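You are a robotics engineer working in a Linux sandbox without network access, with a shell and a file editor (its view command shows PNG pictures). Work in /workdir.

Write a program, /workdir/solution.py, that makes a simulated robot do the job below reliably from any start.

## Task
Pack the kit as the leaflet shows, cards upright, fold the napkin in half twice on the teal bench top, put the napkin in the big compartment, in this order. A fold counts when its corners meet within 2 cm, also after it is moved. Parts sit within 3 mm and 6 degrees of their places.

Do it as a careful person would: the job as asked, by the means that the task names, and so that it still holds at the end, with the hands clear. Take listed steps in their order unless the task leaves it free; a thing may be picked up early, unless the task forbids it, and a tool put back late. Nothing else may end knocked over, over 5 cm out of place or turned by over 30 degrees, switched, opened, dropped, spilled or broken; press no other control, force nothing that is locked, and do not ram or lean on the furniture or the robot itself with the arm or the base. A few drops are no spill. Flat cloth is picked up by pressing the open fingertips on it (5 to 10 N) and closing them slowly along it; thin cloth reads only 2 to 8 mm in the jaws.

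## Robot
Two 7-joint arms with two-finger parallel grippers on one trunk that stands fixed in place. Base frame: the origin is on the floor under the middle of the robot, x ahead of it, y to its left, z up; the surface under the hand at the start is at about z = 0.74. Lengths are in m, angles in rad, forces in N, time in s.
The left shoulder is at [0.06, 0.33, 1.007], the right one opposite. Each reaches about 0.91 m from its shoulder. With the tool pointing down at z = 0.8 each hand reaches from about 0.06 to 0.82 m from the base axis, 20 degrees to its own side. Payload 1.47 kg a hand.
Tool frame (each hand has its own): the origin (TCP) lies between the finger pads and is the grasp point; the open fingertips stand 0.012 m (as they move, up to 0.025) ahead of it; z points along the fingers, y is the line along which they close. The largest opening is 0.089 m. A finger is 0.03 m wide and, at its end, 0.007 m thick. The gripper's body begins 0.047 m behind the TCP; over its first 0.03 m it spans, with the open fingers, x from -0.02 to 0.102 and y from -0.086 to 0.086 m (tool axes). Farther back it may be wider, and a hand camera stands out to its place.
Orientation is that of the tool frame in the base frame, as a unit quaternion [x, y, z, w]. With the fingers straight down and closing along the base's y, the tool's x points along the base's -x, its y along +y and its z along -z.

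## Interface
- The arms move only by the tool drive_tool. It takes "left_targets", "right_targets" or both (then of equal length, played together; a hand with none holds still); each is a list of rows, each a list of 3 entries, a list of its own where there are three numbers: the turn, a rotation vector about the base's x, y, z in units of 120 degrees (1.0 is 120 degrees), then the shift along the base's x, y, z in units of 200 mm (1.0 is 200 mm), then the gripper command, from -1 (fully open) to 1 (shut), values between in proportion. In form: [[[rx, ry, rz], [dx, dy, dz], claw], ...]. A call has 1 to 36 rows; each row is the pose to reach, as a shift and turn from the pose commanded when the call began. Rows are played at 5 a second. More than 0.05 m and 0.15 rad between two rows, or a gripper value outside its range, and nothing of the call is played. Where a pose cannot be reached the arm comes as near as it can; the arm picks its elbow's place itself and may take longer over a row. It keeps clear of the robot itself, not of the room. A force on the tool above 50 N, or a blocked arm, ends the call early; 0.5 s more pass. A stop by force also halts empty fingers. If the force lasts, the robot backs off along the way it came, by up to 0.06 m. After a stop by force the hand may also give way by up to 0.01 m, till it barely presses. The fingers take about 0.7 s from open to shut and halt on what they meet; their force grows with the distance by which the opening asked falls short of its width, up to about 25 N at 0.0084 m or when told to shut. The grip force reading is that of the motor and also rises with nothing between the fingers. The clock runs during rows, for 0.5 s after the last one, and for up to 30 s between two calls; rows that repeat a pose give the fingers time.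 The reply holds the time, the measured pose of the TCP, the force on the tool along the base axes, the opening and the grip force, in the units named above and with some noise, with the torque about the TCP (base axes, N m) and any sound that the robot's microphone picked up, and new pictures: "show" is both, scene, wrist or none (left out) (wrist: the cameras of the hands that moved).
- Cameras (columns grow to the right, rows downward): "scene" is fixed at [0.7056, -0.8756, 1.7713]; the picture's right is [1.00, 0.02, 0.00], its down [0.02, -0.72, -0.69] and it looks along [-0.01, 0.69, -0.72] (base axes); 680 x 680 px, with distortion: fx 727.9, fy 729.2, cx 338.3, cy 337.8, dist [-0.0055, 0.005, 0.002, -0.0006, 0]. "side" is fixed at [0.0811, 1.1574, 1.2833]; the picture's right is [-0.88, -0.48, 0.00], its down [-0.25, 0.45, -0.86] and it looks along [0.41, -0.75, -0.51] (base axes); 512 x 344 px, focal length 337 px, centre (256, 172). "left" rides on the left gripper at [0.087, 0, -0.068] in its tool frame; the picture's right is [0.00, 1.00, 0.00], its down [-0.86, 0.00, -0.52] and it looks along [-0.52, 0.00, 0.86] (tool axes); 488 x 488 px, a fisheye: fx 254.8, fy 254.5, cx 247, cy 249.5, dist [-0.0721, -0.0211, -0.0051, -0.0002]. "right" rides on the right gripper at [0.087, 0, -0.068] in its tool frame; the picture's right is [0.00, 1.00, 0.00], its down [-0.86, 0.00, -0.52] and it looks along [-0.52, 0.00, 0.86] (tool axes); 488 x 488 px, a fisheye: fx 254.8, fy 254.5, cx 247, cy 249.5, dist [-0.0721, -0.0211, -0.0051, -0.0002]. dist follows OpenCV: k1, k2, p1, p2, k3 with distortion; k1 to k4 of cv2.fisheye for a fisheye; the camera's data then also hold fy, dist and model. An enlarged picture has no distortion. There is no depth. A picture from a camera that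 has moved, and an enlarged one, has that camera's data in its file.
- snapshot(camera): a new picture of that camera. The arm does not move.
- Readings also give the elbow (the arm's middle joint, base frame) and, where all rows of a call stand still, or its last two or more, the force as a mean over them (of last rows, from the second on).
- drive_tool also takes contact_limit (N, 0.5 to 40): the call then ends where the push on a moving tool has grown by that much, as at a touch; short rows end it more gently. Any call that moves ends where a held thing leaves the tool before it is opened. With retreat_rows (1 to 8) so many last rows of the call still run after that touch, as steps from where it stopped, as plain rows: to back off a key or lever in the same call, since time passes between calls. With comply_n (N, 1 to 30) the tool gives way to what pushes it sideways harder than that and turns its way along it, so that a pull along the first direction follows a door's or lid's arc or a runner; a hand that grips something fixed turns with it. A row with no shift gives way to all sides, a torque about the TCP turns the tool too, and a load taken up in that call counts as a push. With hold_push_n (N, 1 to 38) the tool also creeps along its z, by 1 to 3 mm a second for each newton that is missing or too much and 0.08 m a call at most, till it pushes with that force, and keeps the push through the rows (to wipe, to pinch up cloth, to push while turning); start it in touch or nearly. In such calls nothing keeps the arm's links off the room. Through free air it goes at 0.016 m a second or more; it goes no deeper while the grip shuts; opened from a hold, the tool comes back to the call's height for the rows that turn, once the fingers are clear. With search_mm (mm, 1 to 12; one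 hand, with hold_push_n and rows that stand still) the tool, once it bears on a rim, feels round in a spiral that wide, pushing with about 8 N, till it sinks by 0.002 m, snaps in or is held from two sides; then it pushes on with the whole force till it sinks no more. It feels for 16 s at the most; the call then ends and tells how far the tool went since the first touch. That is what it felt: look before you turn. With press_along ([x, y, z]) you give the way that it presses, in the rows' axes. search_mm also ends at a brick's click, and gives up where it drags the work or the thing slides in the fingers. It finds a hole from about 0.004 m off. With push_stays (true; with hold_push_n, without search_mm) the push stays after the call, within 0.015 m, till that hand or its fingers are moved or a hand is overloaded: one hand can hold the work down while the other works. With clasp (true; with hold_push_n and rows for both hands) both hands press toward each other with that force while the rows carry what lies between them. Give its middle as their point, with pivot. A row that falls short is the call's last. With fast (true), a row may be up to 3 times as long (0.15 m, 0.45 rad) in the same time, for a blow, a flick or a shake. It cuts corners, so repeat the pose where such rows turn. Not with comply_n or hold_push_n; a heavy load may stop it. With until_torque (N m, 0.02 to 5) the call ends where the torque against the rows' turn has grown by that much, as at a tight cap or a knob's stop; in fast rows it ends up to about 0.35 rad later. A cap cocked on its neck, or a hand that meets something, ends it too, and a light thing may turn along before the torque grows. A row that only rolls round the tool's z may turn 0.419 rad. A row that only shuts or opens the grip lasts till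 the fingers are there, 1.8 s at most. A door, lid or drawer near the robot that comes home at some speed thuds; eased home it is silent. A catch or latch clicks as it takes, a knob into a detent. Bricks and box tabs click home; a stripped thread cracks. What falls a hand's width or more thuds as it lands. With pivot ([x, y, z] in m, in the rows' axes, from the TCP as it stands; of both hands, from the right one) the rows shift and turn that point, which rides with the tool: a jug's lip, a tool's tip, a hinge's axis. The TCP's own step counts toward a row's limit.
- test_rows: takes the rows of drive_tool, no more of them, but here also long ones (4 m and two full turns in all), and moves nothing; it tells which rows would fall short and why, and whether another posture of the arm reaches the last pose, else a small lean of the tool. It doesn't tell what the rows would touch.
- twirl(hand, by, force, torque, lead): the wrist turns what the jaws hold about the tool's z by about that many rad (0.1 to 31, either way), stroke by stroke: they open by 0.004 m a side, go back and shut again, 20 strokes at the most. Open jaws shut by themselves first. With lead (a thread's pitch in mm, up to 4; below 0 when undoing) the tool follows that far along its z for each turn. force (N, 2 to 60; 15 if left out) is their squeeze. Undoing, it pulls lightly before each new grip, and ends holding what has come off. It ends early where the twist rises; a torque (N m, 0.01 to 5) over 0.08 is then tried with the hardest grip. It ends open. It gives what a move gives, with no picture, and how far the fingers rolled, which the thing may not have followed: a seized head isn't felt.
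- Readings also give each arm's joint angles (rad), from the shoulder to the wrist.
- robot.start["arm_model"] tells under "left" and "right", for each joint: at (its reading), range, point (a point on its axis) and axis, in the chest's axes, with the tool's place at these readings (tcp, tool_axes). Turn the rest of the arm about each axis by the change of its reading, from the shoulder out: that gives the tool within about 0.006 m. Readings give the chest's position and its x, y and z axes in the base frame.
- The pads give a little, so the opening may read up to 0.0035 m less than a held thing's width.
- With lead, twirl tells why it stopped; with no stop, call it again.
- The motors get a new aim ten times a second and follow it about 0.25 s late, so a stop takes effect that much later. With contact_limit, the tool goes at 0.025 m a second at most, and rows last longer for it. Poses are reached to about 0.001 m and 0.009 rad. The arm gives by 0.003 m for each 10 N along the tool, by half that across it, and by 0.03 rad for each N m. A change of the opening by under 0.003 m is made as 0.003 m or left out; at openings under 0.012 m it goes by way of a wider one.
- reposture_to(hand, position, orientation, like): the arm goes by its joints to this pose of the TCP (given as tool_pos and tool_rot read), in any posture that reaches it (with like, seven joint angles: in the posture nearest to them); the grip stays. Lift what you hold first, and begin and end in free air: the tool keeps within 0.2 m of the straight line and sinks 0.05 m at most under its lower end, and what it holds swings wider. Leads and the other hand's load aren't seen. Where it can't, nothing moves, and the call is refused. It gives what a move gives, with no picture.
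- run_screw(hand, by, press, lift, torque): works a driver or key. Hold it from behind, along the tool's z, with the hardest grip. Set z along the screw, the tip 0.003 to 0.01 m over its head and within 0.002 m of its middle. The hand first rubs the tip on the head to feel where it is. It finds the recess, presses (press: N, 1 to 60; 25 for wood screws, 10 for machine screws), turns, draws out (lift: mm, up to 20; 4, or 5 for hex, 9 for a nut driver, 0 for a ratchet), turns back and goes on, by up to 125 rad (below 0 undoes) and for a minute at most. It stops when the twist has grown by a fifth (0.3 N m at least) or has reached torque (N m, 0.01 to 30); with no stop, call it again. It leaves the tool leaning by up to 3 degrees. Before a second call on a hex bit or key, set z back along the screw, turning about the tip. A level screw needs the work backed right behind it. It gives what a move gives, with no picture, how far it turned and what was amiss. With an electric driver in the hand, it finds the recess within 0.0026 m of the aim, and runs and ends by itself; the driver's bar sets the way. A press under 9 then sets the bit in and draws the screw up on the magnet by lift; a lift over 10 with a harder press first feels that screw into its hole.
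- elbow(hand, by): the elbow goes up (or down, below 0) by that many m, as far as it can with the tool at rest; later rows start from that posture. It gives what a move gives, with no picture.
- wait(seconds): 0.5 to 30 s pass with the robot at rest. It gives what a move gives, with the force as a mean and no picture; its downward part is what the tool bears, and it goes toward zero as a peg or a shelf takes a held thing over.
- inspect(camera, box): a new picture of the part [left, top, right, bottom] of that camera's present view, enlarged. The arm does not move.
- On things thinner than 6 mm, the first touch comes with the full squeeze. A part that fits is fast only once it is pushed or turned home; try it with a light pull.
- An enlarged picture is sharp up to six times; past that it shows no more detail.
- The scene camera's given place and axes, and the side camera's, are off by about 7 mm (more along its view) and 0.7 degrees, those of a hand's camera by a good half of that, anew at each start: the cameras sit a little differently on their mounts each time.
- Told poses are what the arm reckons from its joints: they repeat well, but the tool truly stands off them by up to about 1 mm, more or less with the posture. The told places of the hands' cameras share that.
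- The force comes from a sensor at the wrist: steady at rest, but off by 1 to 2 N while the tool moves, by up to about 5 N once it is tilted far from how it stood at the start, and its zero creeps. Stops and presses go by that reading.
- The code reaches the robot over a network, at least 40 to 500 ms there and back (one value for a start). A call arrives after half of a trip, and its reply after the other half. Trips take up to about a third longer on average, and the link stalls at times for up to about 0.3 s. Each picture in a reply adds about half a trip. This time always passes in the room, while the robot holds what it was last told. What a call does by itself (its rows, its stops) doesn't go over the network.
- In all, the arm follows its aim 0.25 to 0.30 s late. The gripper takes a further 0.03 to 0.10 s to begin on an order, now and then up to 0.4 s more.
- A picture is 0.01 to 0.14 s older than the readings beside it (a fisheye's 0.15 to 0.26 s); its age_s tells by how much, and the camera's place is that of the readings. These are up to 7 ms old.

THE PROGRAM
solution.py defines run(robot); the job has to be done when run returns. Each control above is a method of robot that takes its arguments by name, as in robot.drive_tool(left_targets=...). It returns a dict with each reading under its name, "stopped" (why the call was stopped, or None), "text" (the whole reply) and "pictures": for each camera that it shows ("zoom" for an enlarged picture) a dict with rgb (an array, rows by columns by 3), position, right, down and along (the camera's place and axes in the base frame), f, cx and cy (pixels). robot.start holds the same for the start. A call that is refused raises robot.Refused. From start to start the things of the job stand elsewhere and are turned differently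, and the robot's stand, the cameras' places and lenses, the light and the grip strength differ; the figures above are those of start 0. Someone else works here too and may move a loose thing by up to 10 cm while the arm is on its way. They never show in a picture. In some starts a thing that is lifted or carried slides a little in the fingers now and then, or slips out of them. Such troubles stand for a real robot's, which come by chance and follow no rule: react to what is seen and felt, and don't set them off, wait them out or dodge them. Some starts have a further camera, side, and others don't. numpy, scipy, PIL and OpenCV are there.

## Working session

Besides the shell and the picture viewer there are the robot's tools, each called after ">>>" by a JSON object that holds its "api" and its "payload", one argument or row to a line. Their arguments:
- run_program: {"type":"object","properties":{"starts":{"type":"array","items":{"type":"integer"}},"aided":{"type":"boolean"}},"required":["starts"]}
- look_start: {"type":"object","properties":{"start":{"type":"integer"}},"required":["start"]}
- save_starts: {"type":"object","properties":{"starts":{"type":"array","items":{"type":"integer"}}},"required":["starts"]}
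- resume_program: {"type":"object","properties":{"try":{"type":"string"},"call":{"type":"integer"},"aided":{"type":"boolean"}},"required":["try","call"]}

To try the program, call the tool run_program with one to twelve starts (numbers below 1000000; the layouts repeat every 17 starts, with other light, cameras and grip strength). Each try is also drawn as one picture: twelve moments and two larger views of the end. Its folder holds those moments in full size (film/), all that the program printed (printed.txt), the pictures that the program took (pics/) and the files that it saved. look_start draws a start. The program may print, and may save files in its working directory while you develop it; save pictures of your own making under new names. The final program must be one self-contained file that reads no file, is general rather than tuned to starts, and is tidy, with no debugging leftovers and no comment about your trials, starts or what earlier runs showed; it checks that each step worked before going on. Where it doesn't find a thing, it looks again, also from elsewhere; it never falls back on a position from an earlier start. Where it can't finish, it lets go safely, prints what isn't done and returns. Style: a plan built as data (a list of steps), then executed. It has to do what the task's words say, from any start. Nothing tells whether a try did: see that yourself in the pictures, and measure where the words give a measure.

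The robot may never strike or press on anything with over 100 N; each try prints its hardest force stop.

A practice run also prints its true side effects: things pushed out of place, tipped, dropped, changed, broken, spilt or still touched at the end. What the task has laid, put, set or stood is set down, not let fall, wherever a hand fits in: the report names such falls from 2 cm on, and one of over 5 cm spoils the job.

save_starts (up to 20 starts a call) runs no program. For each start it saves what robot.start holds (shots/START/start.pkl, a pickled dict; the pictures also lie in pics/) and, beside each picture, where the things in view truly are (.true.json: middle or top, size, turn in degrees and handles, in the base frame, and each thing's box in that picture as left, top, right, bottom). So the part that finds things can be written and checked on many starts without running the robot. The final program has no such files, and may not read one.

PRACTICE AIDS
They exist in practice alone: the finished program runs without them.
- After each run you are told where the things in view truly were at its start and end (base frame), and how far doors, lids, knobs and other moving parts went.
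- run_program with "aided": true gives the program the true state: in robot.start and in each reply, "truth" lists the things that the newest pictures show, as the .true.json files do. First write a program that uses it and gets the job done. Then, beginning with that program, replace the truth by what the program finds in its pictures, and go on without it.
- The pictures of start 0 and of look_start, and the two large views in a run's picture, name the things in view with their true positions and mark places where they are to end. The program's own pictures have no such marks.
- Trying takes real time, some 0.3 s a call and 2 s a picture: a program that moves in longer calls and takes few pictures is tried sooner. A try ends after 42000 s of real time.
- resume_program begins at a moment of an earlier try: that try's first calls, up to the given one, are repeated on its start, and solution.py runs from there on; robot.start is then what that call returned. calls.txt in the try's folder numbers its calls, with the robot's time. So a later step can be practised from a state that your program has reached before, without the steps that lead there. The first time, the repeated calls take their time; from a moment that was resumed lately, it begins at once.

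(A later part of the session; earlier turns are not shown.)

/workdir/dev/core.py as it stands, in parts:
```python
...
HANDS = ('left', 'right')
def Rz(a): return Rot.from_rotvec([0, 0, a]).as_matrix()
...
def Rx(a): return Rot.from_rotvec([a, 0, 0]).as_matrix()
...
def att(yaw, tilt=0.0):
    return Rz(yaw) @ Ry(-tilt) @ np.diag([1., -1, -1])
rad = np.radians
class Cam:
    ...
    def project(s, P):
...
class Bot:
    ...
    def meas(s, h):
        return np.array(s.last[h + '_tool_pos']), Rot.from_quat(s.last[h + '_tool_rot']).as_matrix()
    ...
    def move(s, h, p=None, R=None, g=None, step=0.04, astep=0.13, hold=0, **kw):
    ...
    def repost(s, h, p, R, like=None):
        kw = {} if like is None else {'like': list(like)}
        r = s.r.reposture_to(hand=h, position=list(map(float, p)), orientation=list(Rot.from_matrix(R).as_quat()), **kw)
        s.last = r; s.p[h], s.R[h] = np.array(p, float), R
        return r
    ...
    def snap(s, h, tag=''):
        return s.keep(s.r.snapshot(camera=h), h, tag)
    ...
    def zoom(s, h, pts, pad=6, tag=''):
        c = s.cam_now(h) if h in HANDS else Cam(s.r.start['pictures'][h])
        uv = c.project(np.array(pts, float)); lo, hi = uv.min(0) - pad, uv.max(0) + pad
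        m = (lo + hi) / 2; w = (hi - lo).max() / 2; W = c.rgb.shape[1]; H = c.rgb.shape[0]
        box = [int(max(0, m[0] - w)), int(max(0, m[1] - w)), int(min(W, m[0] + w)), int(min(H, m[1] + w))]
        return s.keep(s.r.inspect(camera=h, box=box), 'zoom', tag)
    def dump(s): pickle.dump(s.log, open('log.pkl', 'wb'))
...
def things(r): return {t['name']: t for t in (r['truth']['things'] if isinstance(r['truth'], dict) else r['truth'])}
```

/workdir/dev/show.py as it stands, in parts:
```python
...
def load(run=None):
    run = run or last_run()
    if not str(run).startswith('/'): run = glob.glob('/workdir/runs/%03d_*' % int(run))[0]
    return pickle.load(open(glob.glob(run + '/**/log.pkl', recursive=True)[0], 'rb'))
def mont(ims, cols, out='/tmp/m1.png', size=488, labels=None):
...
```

View /tmp/m1.png

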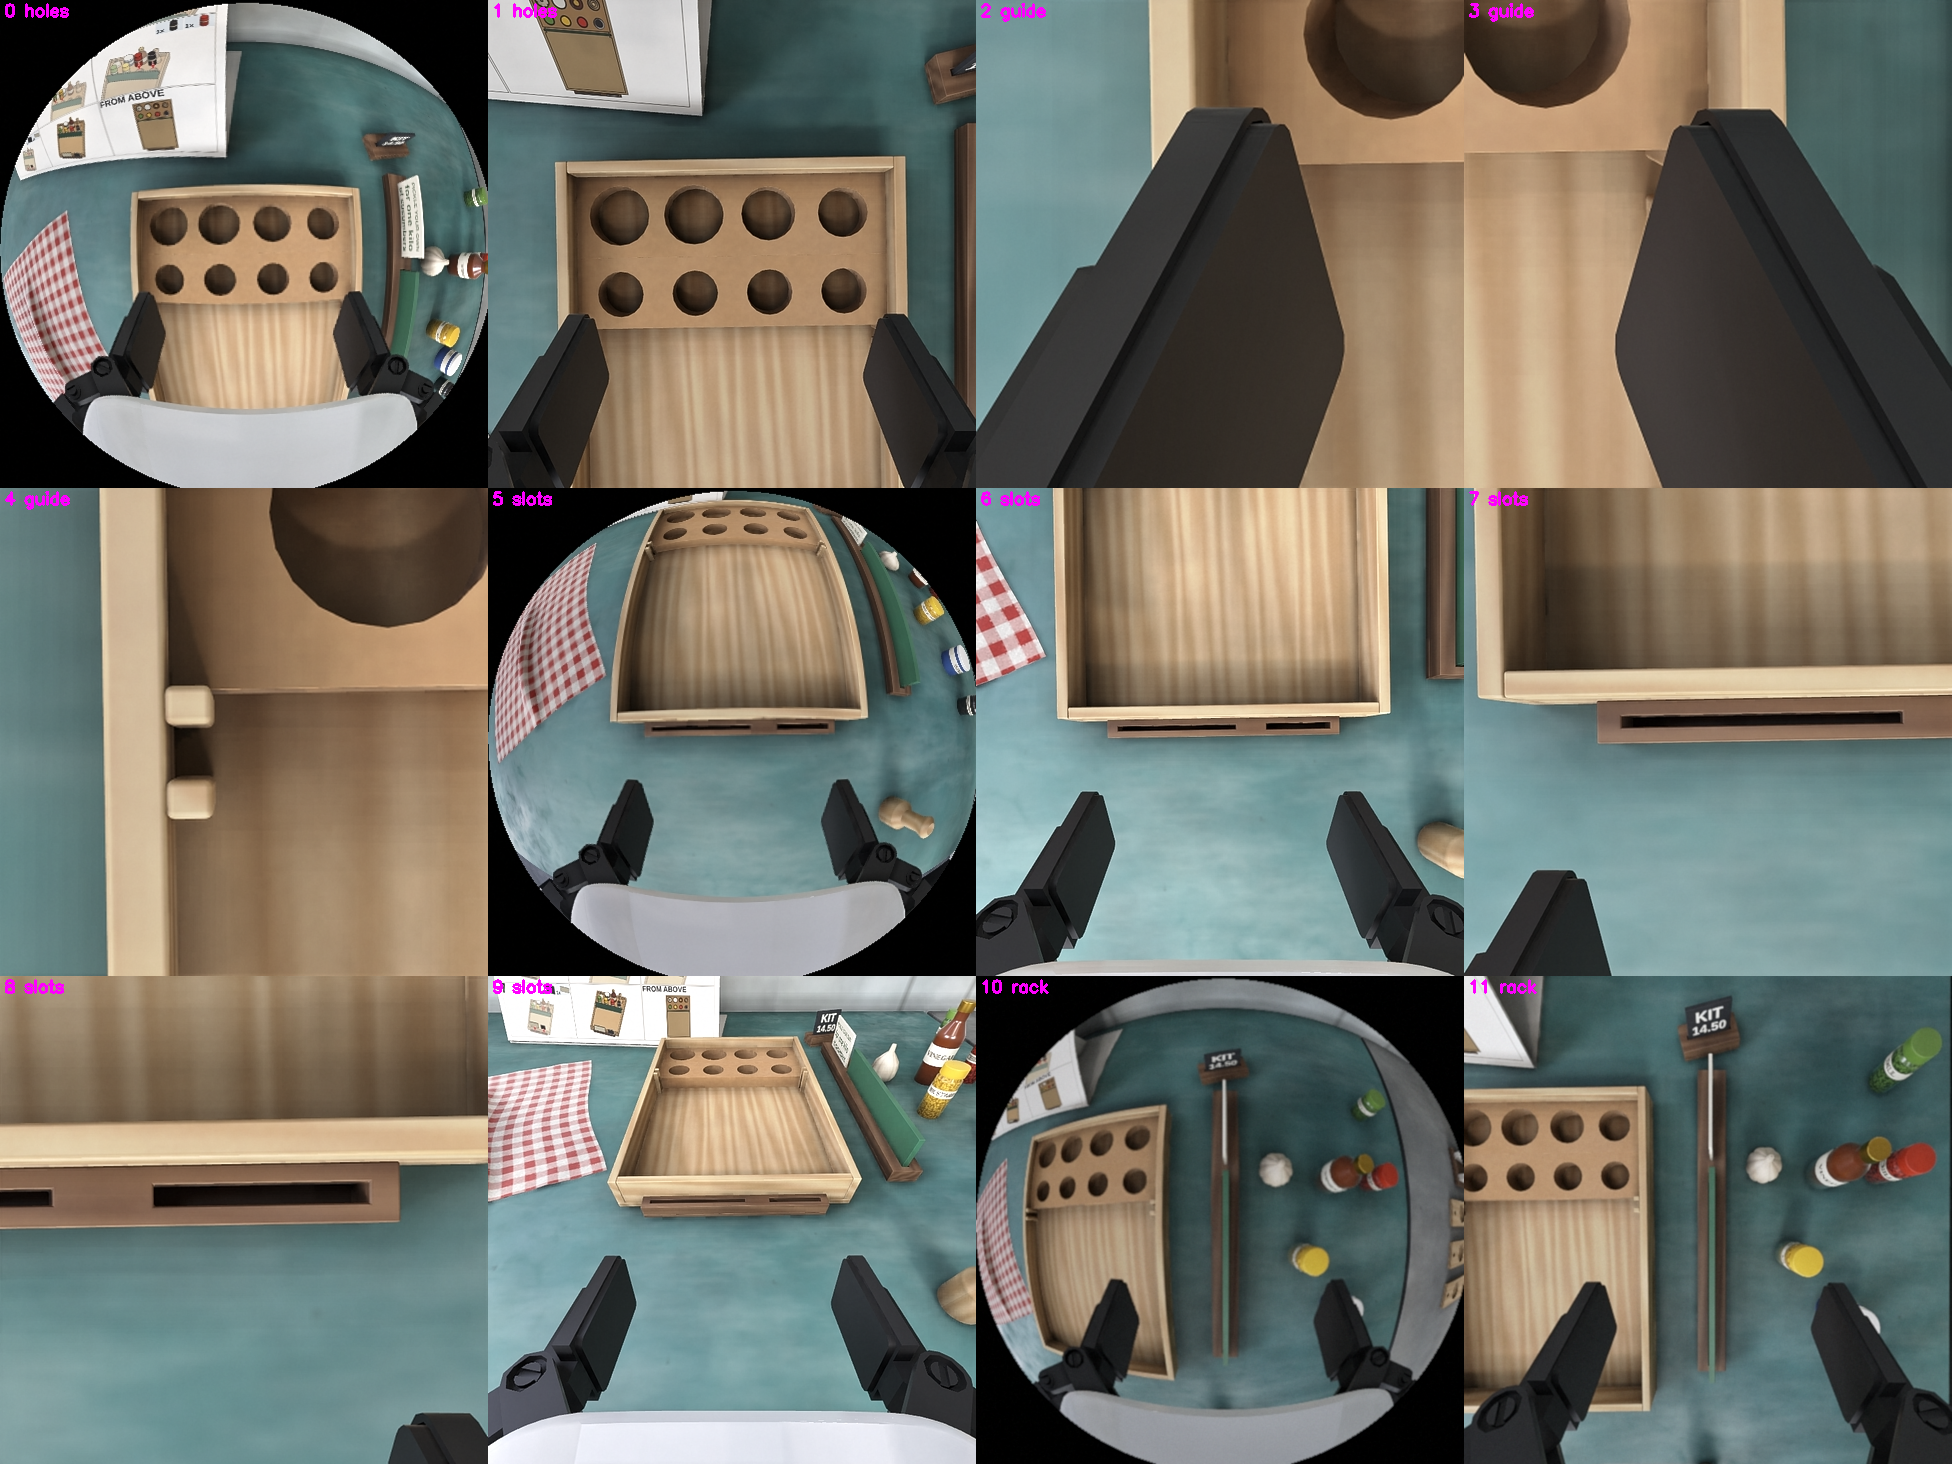

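```bash
cd /workdir; python3 dev/show.py - "range(12,21)" 5 380; python3 - <<'E'
import sys; sys.path.insert(0,'dev')
from show import *
L=load()
print(L[5]['truth'] if L[5]['truth'] is None else [ (t['name'],{k:v for k,v in t.items() if k not in('name','box')}) for t in (L[10]['truth']['things'] if isinstance(L[10]['truth'],dict) else L[10]['truth']) if t['name'] not in ('dill seed jar','napkin')][-6:])
names=set()
for l in L:
    t=l['truth']
    if t: names|={x['name'] for x in (t['things'] if isinstance(t,dict) else t)}
print(names); print(L[0]['read'].keys())
E
```

```text
[('box divider', {'centre': [0.63, -0.123, 0.767], 'size': [0.218, 0.006, 0.046], 'yaw': 0.0, 'tilt': 0, 'foot_top_z': [0.744, 0.79]}), ('gift card', {'centre': [0.8, -0.122, 0.773], 'size': [0.09, 0.003, 0.058], 'yaw': 0.0, 'tilt': 1, 'foot_top_z': [0.744, 0.802]}), ('kit price ticket', {'centre': [0.899, -0.119, 0.769], 'size': [0.048, 0.004, 0.05], 'yaw': -76.0, 'tilt': 0, 'foot_top_z': [0.744, 0.794]}), ('teal bench top', {'top': [0.663, 0.19, 0.74], 'size': [1.18, 0.84], 'yaw': -90.0}), ('big compartment', {'top': [0.59, 0.063, 0.746], 'size': [0.216, 0.204], 'yaw': -89.0}), ('divider rack', {'centre': [0.685, -0.123, 0.748], 'size': [0.344, 0.032, 0.016], 'yaw': 0.0, 'tilt': 0, 'foot_top_z': [0.74, 0.756]})]
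{'wooden tamper', 'gift card', 'mustard seed jar', 'chilli flake jar', 'garlic bulb', 'gift box', 'big compartment', 'kit price ticket', 'box divider', 'vinegar bottle', 'dill seed jar', 'napkin', 'peppercorn jar', 'salt pot', 'divider rack', 'teal bench top'}
dict_keys(['stopped', 'clock', 'left_tool_pos', 'left_tool_rot', 'left_contact_force', 'left_wrist_torque', 'left_gripper_width', 'left_finger_force', 'left_joint angles', 'left_elbow', 'right_tool_pos', 'right_tool_rot', 'right_contact_force', 'right_wrist_torque', 'right_gripper_width', 'right_finger_force', 'right_joint angles', 'right_elbow', "left joints allow a turn about the tool's z of", 'chest position', 'chest axes'])
```

View /tmp/m1.png

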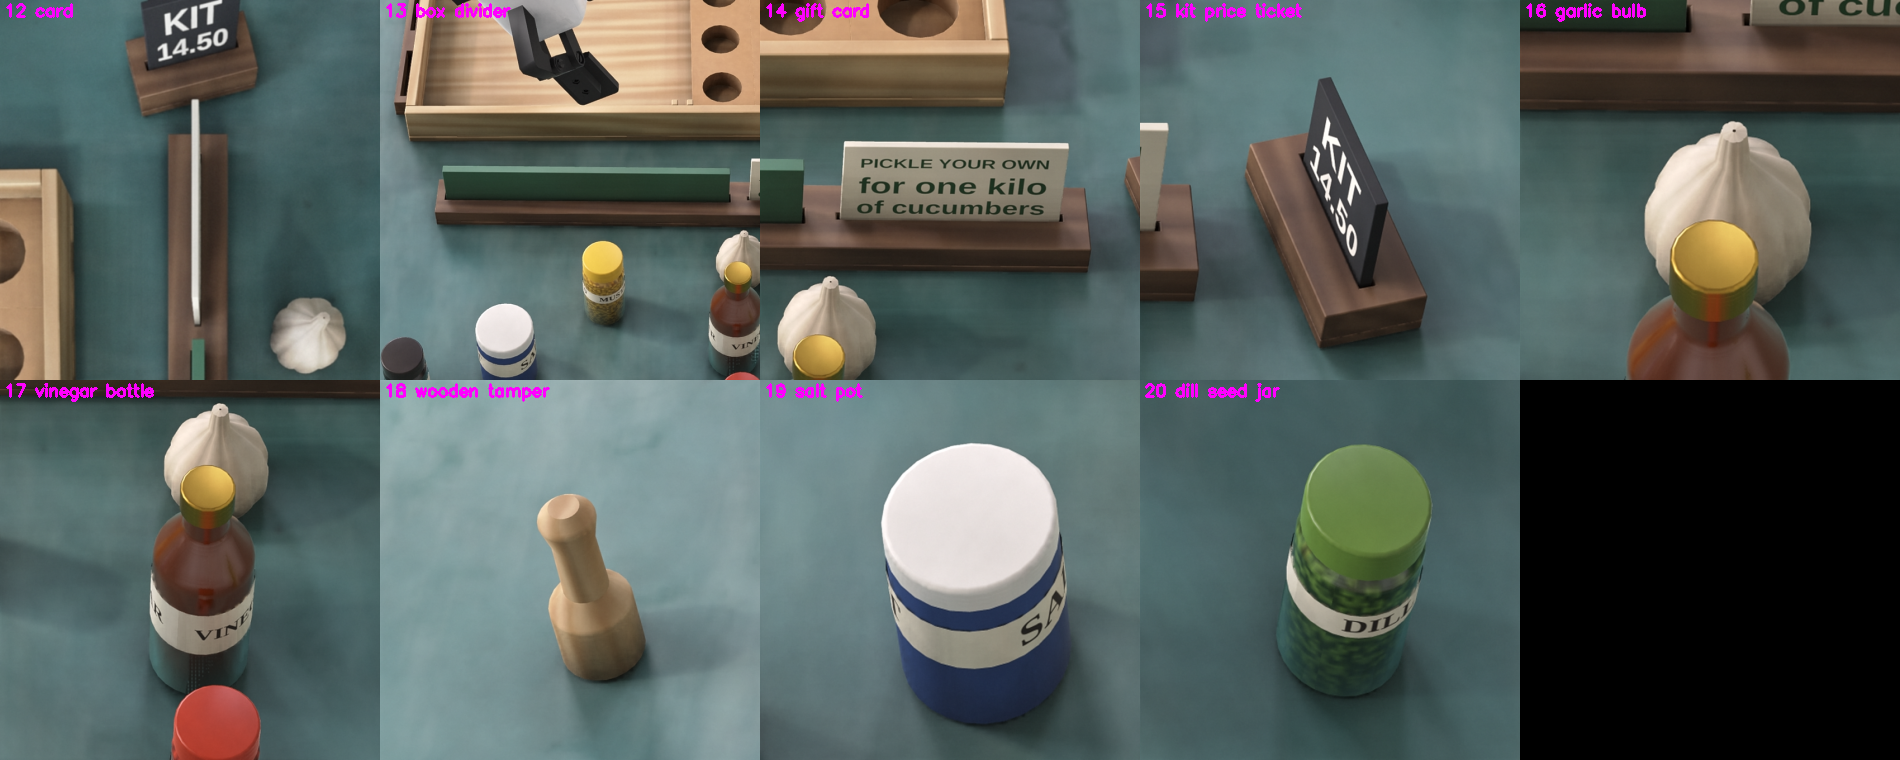

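```bash
cd /workdir; cat > dev/e1.py <<'E'
SH = {'left': np.array([0.06, 0.33, 1.007]), 'right': np.array([0.06, -0.33, 1.007])}
def run(robot):
    b = Bot(robot); T = things(robot.start)
    b.repost('right', [0.45, -0.4, 1.05], att(0, 0.3), like=[0, 0, 0, 1.7, 0, 1.3, 0])
    b.repost('left', [0.45, 0.4, 1.05], att(0, 0.3), like=[0, 0, 0, 1.7, 0, 1.3, 0])
    B = np.array(T['gift box']['centre'])
    def view(h, target, yaw, tilt, dist, lean=0):
        R = att(yaw, tilt) @ Rx(lean); along = R @ [-0.516, 0, 0.857]
        cam = np.array(target) - along * dist
        b.move(h, cam - R @ [0.087, 0, -0.068], R, hold=2)
    for h in HANDS:
        az = np.arctan2(*(B - SH[h])[1::-1])
        corners = [B + [i * 0.18, j * 0.12, 0] for i in (-1, 1) for j in (-1, 1)]
        holes = [B + [i, j * 0.12, 0] for i in (0.04, 0.18) for j in (-1, 1)]
        slots = [B + [i, j * 0.12, 0] for i in (-0.19, -0.14) for j in (-1, 1)]
        for dy, tilt, dist, du in ((0, 31, .36, -.06), (0, 31, .24, .08), (0, 60, .3, 0), (0, 31, .22, -.2), (55, 20, .3, -0.03), (110, 5, .3, 0), (55, 0, .25, -0.1), (-55, 20, .3, -0.03), (-110, 5, .3, 0), (-55, 0, .25, -0.1)):
            view(h, B + [du, 0, 0], az + rad(dy), rad(tilt), dist)
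            b.zoom(h, holes if du > 0.05 else slots if du < -0.15 else corners, tag=h)
            if dist > 0.35: b.snap(h, h); b.zoom(h, holes, tag=h)
        view(h, B + [-0.06, 0, 0], az, rad(31), 0.22)
        p, R = b.meas(h)
        b.zoom(h, [p + R @ [i * 0.015, j * 0.06, k] for i in (-1, 1) for j in (-1, 1) for k in (0.02, -0.02)], tag='fing' + h)
        for g in (0, 1):
            b.move(h, g=g, hold=4); w = 0.025 * (1 - g) + 0.015
            b.zoom(h, [p + R @ [i * 0.015, j * w, k] for i in (-1, 1) for j in (-1, 1) for k in (0.03, -0.02)], tag='fing' + h)
        b.move(h, [0.45, 0.4 if h == 'left' else -0.4, 1.05], att(0, 0.3), g=-1)
    view('right', [0.62, -0.25, 0.74], 0, rad(31), 0.4); b.snap('right', 'survey')
    b.move('right', [0.45, -0.4, 1.05], att(0, 0.3))
    y = T['teal bench top']['top'][1] + 0.1; x = T['teal bench top']['top'][0]
    view('left', [x + 0.25, y, 0.8], 0, rad(65), 0.35); b.snap('left', 'leaflet')
    b.zoom('left', [[x + 0.25, y + j * 0.2, 0.8] for j in (-1, 1)], tag='leaflet')
    b.dump()
E
cat dev/core.py dev/e1.py > solution.py
```

```text
(no output)
```

>>> {"api": "run_program", "payload": {
  "starts": [0,4,7],
  "aided": true
}}

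```text
start 0: the program ran to its end; ended at 92 s after 66 calls; force stops 0; side effects: none; picture: runs/005_start0/film.png
truly, at the start (base frame, m): gift box middle [0.646, 0.064, 0.758], turned -89.0 degrees; dill seed jar middle [0.852, -0.324, 0.773], turned 113.0 degrees; mustard seed jar middle [0.646, -0.213, 0.773], turned -30.0 degrees; chilli flake jar middle [0.744, -0.319, 0.773], turned -59.0 degrees; peppercorn jar middle [0.513, -0.295, 0.773], turned 111.0 degrees; garlic bulb middle [0.748, -0.182, 0.766], turned 120.0 degrees; salt pot middle [0.579, -0.267, 0.769], turned -10.0 degrees; vinegar bottle middle [0.74, -0.253, 0.793], turned 151.0 degrees; wooden tamper middle [0.379, -0.115, 0.785], turned -33.0 degrees; box divider middle [0.63, -0.123, 0.767], turned 0.0 degrees; gift card middle [0.8, -0.122, 0.773], turned 0.0 degrees; kit price ticket middle [0.899, -0.119, 0.769], turned -76.0 degrees; napkin middle [0.617, 0.405, 0.742], its own corners [[0.417, 0.49, 0.741], [0.532, 0.207, 0.741], [0.819, 0.317, 0.741], [0.699, 0.609, 0.741]], 93% lying open; teal bench top top [0.663, 0.19, 0.74], turned -90.0 degrees; big compartment top [0.59, 0.063, 0.746], turned -89.0 degrees; cup tread middle [0.538, -0.71, 0.746], turned -90.0 degrees
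truly, at the end (base frame, m): gift box middle [0.646, 0.064, 0.758], turned -89.0 degrees; dill seed jar middle [0.852, -0.324, 0.773], turned 113.0 degrees; mustard seed jar middle [0.646, -0.213, 0.773], turned -30.0 degrees; chilli flake jar middle [0.744, -0.319, 0.773], turned -59.0 degrees; peppercorn jar middle [0.513, -0.295, 0.773], turned 111.0 degrees; garlic bulb middle [0.748, -0.182, 0.766], turned 120.0 degrees; salt pot middle [0.579, -0.267, 0.769], turned -10.0 degrees; vinegar bottle middle [0.74, -0.253, 0.793], turned 151.0 degrees; wooden tamper middle [0.379, -0.115, 0.785], turned -33.0 degrees; box divider middle [0.63, -0.123, 0.767], turned 0.0 degrees; gift card middle [0.8, -0.122, 0.773], turned 0.0 degrees; kit price ticket middle [0.899, -0.119, 0.769], turned -76.0 degrees; napkin middle [0.617, 0.405, 0.742], its own corners [[0.417, 0.49, 0.741], [0.532, 0.207, 0.741], [0.819, 0.317, 0.741], [0.699, 0.609, 0.741]], 93% lying open; teal bench top top [0.663, 0.19, 0.74], turned -90.0 degrees; big compartment top [0.59, 0.063, 0.746], turned -89.0 degrees; pickling kit leaflet middle [0.979, 0.289, 0.873], turned -95.0 degrees
short left [0.5963 0.0656 0.9512] [0.61516939 0.06350906 0.95888484]
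short left [0.5968 0.0666 0.9512] [0.64993021 0.11490937 0.95228958]
short left [0.5284 0.0368 0.9039] [0.58215657 0.0853706  0.90425   ]
short left [0.5405 0.0294 0.9229] [0.61582275 0.06494843 0.95888484]
short left [0.5401 0.0291 0.9229] [0.61026538 0.02752745 0.95228958]
short left [0.4833 0.0252 0.8751] [0.55371552 0.02271476 0.90425   ]
short left [0.4797 0.0823 0.8455] [0.55016815 0.08026497 0.87498176]
short left [0.4797 0.0822 0.8454] [0.55016815 0.08026497 0.87498176]
short left [0.4797 0.0822 0.8454] [0.55016815 0.08026497 0.87498176]
short left [0.3794 0.4023 1.0201] [0.45 0.4  1.05]
short left [0.6723 0.2918 0.9533] [0.74233898 0.29       0.98285671]

start 4: the program ran to its end; ended at 104 s after 66 calls; force stops 0; side effects: none; picture: runs/005_start4/film.png
truly, at the start (base frame, m): gift box middle [0.631, -0.161, 0.758], turned -90.0 degrees; dill seed jar middle [0.597, -0.43, 0.773], turned 55.0 degrees; mustard seed jar middle [0.303, -0.295, 0.773], turned -2.0 degrees; chilli flake jar middle [0.916, -0.206, 0.773], turned -141.0 degrees; peppercorn jar middle [0.402, -0.322, 0.773], turned 72.0 degrees; garlic bulb middle [0.419, -0.427, 0.766], turned -168.0 degrees; salt pot middle [0.703, -0.442, 0.769], turned 52.0 degrees; vinegar bottle middle [0.656, -0.549, 0.793], turned -92.0 degrees; wooden tamper middle [0.495, -0.56, 0.785], turned 176.0 degrees; box divider middle [0.576, -0.321, 0.767], turned 1.0 degrees; gift card middle [0.746, -0.319, 0.773], turned 1.0 degrees; kit price ticket middle [0.822, -0.39, 0.769], turned -72.0 degrees; napkin middle [0.563, 0.199, 0.742], its own corners [[0.405, 0.349, 0.741], [0.414, 0.043, 0.741], [0.721, 0.045, 0.741], [0.712, 0.36, 0.741]], 92% lying open; teal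 bench top top [0.613, -0.01, 0.74], turned -90.0 degrees; big compartment top [0.575, -0.161, 0.746], turned -90.0 degrees; divider rack middle [0.631, -0.321, 0.748], turned 1.0 degrees
truly, at the end (base frame, m): gift box middle [0.631, -0.161, 0.758], turned -90.0 degrees; dill seed jar middle [0.597, -0.43, 0.773], turned 55.0 degrees; mustard seed jar middle [0.303, -0.295, 0.773], turned -2.0 degrees; chilli flake jar middle [0.916, -0.206, 0.773], turned -141.0 degrees; peppercorn jar middle [0.402, -0.322, 0.773], turned 72.0 degrees; garlic bulb middle [0.419, -0.427, 0.766], turned -168.0 degrees; salt pot middle [0.703, -0.442, 0.769], turned 52.0 degrees; vinegar bottle middle [0.656, -0.549, 0.793], turned -92.0 degrees; wooden tamper middle [0.495, -0.56, 0.785], turned 176.0 degrees; box divider middle [0.576, -0.321, 0.767], turned 1.0 degrees; gift card middle [0.746, -0.319, 0.773], turned 1.0 degrees; kit price ticket middle [0.822, -0.39, 0.769], turned -72.0 degrees; napkin middle [0.563, 0.199, 0.742], its own corners [[0.405, 0.349, 0.741], [0.414, 0.043, 0.741], [0.721, 0.045, 0.741], [0.712, 0.36, 0.741]], 92% lying open; teal bench top top [0.613, -0.01, 0.74], turned -90.0 degrees; big compartment top [0.575, -0.161, 0.746], turned -90.0 degrees; pickling kit leaflet middle [0.931, 0.118, 0.873], turned -90.0 degrees
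short left [ 0.6095 -0.1506  0.9571] [ 0.64904211 -0.11323294  0.95228958]
short left [ 0.5318 -0.1879  0.9092] [ 0.57169722 -0.15062041  0.90425   ]
short left [ 0.5593 -0.1962  0.9638] [ 0.6010957  -0.16003991  0.95888484]
short left [ 0.5582 -0.1964  0.964 ] [ 0.58647486 -0.18599445  0.95228958]
short left [ 0.4995 -0.2129  0.9168] [ 0.52683435 -0.20279291  0.90425   ]
short left [ 0.5132 -0.1454  0.887 ] [ 0.5411634  -0.13534366  0.87498176]
short left [ 0.5133 -0.1454  0.8868] [ 0.5411634  -0.13534366  0.87498176]
short left [ 0.5133 -0.1454  0.8868] [ 0.5411634  -0.13534366  0.87498176]
short left [0.422  0.3897 1.0615] [0.45 0.4  1.05]
short left [0.6644 0.0795 0.995 ] [0.69233898 0.09       0.98285671]

start 7: the program ran to its end; ended at 98 s after 66 calls; force stops 0; side effects: none; picture: runs/005_start7/film.png
truly, at the start (base frame, m): gift box middle [0.615, -0.036, 0.758], turned -93.0 degrees; dill seed jar middle [0.425, -0.27, 0.773], turned 75.0 degrees; mustard seed jar middle [0.622, -0.28, 0.773], turned -47.0 degrees; chilli flake jar middle [0.569, -0.386, 0.773], turned -154.0 degrees; peppercorn jar middle [0.343, -0.272, 0.773], turned -38.0 degrees; garlic bulb middle [0.344, -0.366, 0.766], turned 99.0 degrees; salt pot middle [0.73, -0.449, 0.769], turned -83.0 degrees; vinegar bottle middle [0.682, -0.278, 0.793], turned -2.0 degrees; wooden tamper middle [0.843, -0.338, 0.785], turned 63.0 degrees; box divider middle [0.632, -0.208, 0.767], turned -4.0 degrees; gift card middle [0.802, -0.219, 0.773], turned -4.0 degrees; kit price ticket middle [0.739, -0.362, 0.769], turned -92.0 degrees; napkin middle [0.626, 0.312, 0.742], its own corners [[0.454, 0.445, 0.741], [0.493, 0.142, 0.741], [0.799, 0.175, 0.741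], [0.758, 0.488, 0.741]], 93% lying open; teal bench top top [0.613, 0.09, 0.74], turned -90.0 degrees; big compartment top [0.559, -0.033, 0.746], turned -93.0 degrees; cup tread middle [0.488, -0.81, 0.746], turned -90.0 degrees
truly, at the end (base frame, m): gift box middle [0.615, -0.036, 0.758], turned -93.0 degrees; dill seed jar middle [0.425, -0.27, 0.773], turned 75.0 degrees; mustard seed jar middle [0.622, -0.28, 0.773], turned -47.0 degrees; chilli flake jar middle [0.569, -0.386, 0.773], turned -154.0 degrees; peppercorn jar middle [0.343, -0.272, 0.773], turned -38.0 degrees; garlic bulb middle [0.344, -0.366, 0.766], turned 99.0 degrees; salt pot middle [0.73, -0.449, 0.769], turned -83.0 degrees; vinegar bottle middle [0.682, -0.278, 0.793], turned -2.0 degrees; wooden tamper middle [0.843, -0.338, 0.785], turned 63.0 degrees; box divider middle [0.632, -0.208, 0.767], turned -4.0 degrees; gift card middle [0.802, -0.219, 0.773], turned -4.0 degrees; kit price ticket middle [0.739, -0.362, 0.769], turned -92.0 degrees; napkin middle [0.626, 0.312, 0.742], its own corners [[0.454, 0.445, 0.741], [0.493, 0.142, 0.741], [0.799, 0.175, 0.741], [0.758, 0.488, 0.741]], 93% lying open; teal bench top top [0.613, 0.09, 0.74], turned -90.0 degrees; big compartment top [0.559, -0.033, 0.746], turned -93.0 degrees; pickling kit leaflet middle [0.937, 0.222, 0.873], turned -89.0 degrees
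short right [ 0.5314 -0.0415  0.9374] [ 0.58488094 -0.03695747  0.95888484]
short right [ 0.5306 -0.0418  0.9378] [ 0.57710721 -0.00177505  0.95228958]
short right [ 0.4731 -0.034   0.8896] [0.5201829  0.00567898 0.90425   ]
short right [ 0.5291 -0.0693  0.9375] [ 0.58414099 -0.03556064  0.95888484]
short right [ 0.5291 -0.0696  0.9373] [ 0.62202819 -0.08657485  0.95228958]
short right [ 0.4595 -0.0386  0.8899] [ 0.55239278 -0.05512538  0.90425   ]
short right [ 0.4278 -0.0376  0.8602] [ 0.52022698 -0.0544203   0.87498176]
short right [ 0.4279 -0.0376  0.8603] [ 0.52022698 -0.0544203   0.87498176]
short right [ 0.4279 -0.0376  0.8603] [ 0.52022698 -0.0544203   0.87498176]
short right [ 0.3575 -0.3829  1.0354] [ 0.45 -0.4   1.05]
short right [ 0.4885 -0.2332  1.0221] [ 0.58081331 -0.25        1.03704512]
short right [ 0.3585 -0.384   1.0358] [ 0.45 -0.4   1.05]
```

```bash
cd /workdir; python3 dev/show.py - "list(range(15))+[30,31,32]" 6 320
```

```text
(no output)
```

View /tmp/m1.png

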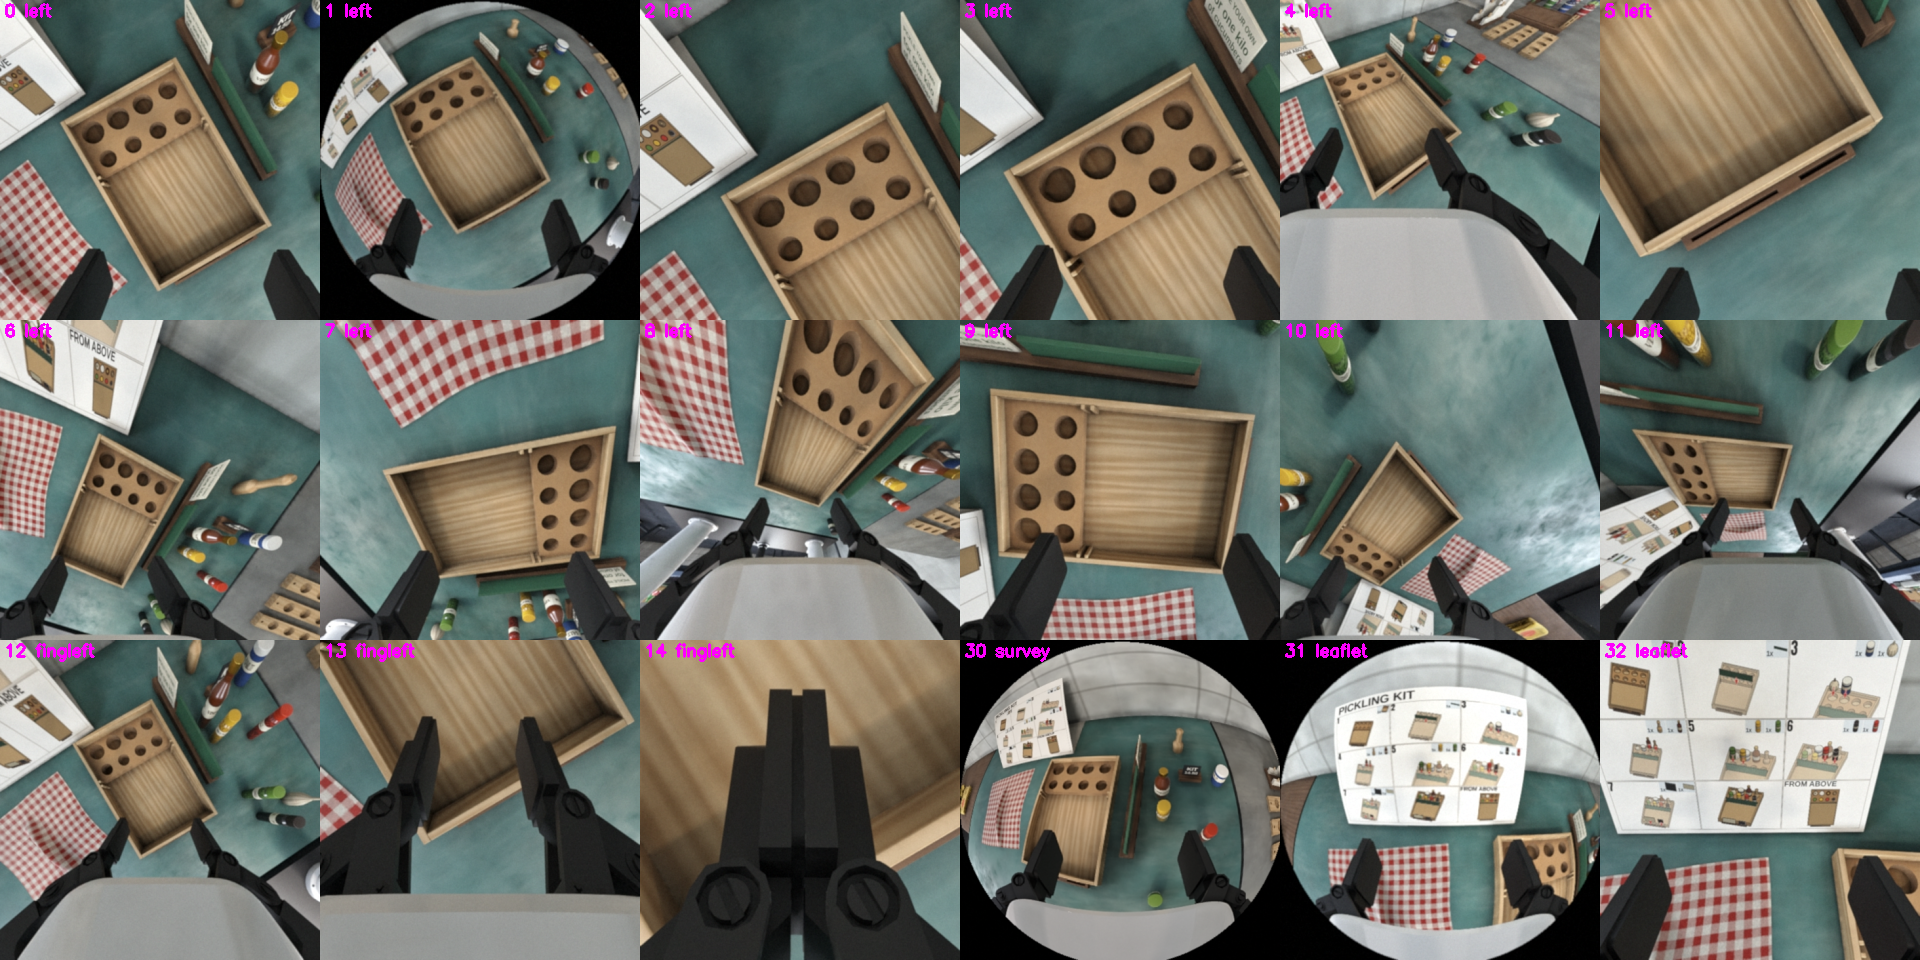

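```bash
cd /workdir; python3 - <<'E'
import sys; sys.path.insert(0,'dev')
from show import *
for r,idx in (('005_start0',range(4,9)),('005_start4',range(5,9)),('005_start7',range(19,23))):
    L=load('/workdir/runs/'+r)
    for i in idx:
        l=L[i]; h=l['tag']; rd=l['read']; print(r,i,h,rd[h+'_tool_pos'],rd[h+'_joint angles'],rd['stopped'],rd['clock'], [ (k,v) for k,v in rd.items() if not k.startswith(('left_','right_','chest','clock','stopped'))])
E
cat runs/005_start0/calls.txt | sed -n 8,20p
```

```text
005_start0 4 left [0.5276, 0.1178, 0.9109] [1.072, 0.248, -0.705, 2.712, -0.164, -0.822, 0.227] None 15.4 [("left joints allow a turn about the tool's z of", [5.061, -2.967])]
005_start0 5 left [0.4099, 0.0795, 0.8753] [1.204, 0.047, -0.382, 2.309, 2.559, -0.33, -2.232] None 18.3 [("left joints allow a turn about the tool's z of", [0.873, -5.76])]
005_start0 6 left [0.5963, 0.0656, 0.9512] [0.539, 1.094, 0.284, 0.422, 2.567, -1.466, -2.028] None 21.2 [('left hand out of reach, approached as far as the arm can', 'row 8 (row 8: the arm is stretched; short by 0.02 m and 0.087 rad)'), ("left joints allow a turn about the tool's z of", [1.222, -5.061])]
005_start0 7 left [0.5968, 0.0666, 0.9512] [0.538, 1.093, 0.281, 0.424, 2.573, -1.466, -2.014] None 22.3 [('left hand out of reach, approached as far as the arm can', 'row 1 (row 1: the arm is stretched; short by 0.007 m and 0.105 rad)'), ("left joints allow a turn about the tool's z of", [1.222, -5.061])]
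005_start0 8 left [0.5284, 0.0368, 0.9039] [0.066, 0.67, 0.771, 1.44, 2.606, -0.901, -2.695] None 25.3 [("left joints allow a turn about the tool's z of", [0.698, -5.934])]
005_start4 5 left [0.4008, -0.1353, 0.8755] [1.182, 0.248, -0.265, 2.244, -0.405, 0.141, 0.616] None 19.3 [("left joints allow a turn about the tool's z of", [4.189, -3.665])]
005_start4 6 left [0.6003, -0.1613, 0.9587] [0.976, 0.918, -0.335, 0.808, -0.038, 1.26, 1.052] None 22.5 [("left joints allow a turn about the tool's z of", [4.189, -2.094])]
005_start4 7 left [0.6095, -0.1506, 0.9571] [0.883, 1.105, -0.321, 0.442, 0.014, 1.484, 1.197] None 24.4 [('left hand out of reach, approached as far as the arm can', 'row 2 (row 2: the arm is stretched; short by 0.003 m and 0.052 rad)'), ("left joints allow a turn about the tool's z of", [4.363, -1.92])]
005_start4 8 left [0.5318, -0.1879, 0.9092] [0.871, 0.668, -0.054, 1.34, 0.04, 0.883, 0.311] None 27.6 [("left joints allow a turn about the tool's z of", [3.665, -2.967])]
005_start7 19 right [0.4996, -0.0968, 0.9113] [1.119, 0.209, -0.677, 2.768, -0.127, -0.852, 0.182] None 58.2 [("right joints allow a turn about the tool's z of", [2.967, -5.061])]
005_start7 20 right [0.3797, -0.0542, 0.875] [1.29, 0.028, -0.323, 2.358, 2.403, -0.353, -2.011] None 61.0 [("right joints allow a turn about the tool's z of", [5.76, -1.047])]
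005_start7 21 right [0.5314, -0.0415, 0.9374] [-0.173, 1.541, 2.042, 1.468, 1.499, -1.653, -3.065] None 65.5 [('right hand out of reach, approached as far as the arm can', 'row 7 (row 7: joint 6, 7 at its end (1 is at the shoulder); short by 0.03 m and 0.122 rad)'), ("right joints allow a turn about the tool's z of", [6.109, 0.0])]
005_start7 22 right [0.5306, -0.0418, 0.9378] [-0.176, 1.541, 2.042, 1.477, 1.499, -1.653, -3.06] None 66.8 [('right hand out of reach, approached as far as the arm can', 'row 1 (row 1: joint 6, 7 at its end (1 is at the shoulder); short by 0.004 m and 0.122 rad)'), ("right joints allow a turn about the tool's z of", [6.109, 0.0])]
8 13.2 s inspect
9 15.4 s drive_tool
10 15.6 s inspect
11 18.3 s drive_tool
12 18.4 s inspect
13 21.2 s drive_tool
14 21.3 s inspect
15 22.3 s drive_tool
16 22.5 s inspect
17 25.3 s drive_tool
18 25.5 s inspect
19 27.6 s drive_tool
20 27.7 s inspect
```

```bash
cd /workdir; cat > /tmp/a.py <<'E'
import sys; sys.path.insert(0,'dev')
from show import *; from core import *
L=load(4)
def ortho(l,z,c,half,res,yaw=rad(1)):
    cam=Cam(l); n=int(2*half/res)
    g=(np.arange(n)-n/2+.5)*res
    U,V=np.meshgrid(-g,-g,indexing='ij')
    P=np.stack([U+c[0],V+c[1],U*0+z],-1)@Rz(yaw).T+[0.646,0.064,0]
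    uv=cam.project(P).astype(np.float32)
    im=cv2.remap(l['rgb'],uv[...,0],uv[...,1],cv2.INTER_CUBIC)
    for k in np.arange(-0.2,0.2,0.01):
        i=int((half-(k-c[0]))/res); j=int((half-(k-c[1]))/res)
        if 0<=i<n: cv2.line(im,(0,i),(12,i),(255,0,255),1); cv2.putText(im,'%d'%round(k*1000),(14,i+4),0,.35,(0,0,255))
        if 0<=j<n: cv2.line(im,(j,0),(j,12),(255,0,255),1); cv2.putText(im,'%d'%round(k*1000),(j-10,24),0,.3,(0,0,255))
    return im
mont([ortho(L[1],0.766,(0.12,0),0.125,0.25/800),ortho(L[6],0.762,(-0.15,0),0.125,0.25/800)],2,size=800)
E
python3 /tmp/a.py
```

```text
(no output)
```

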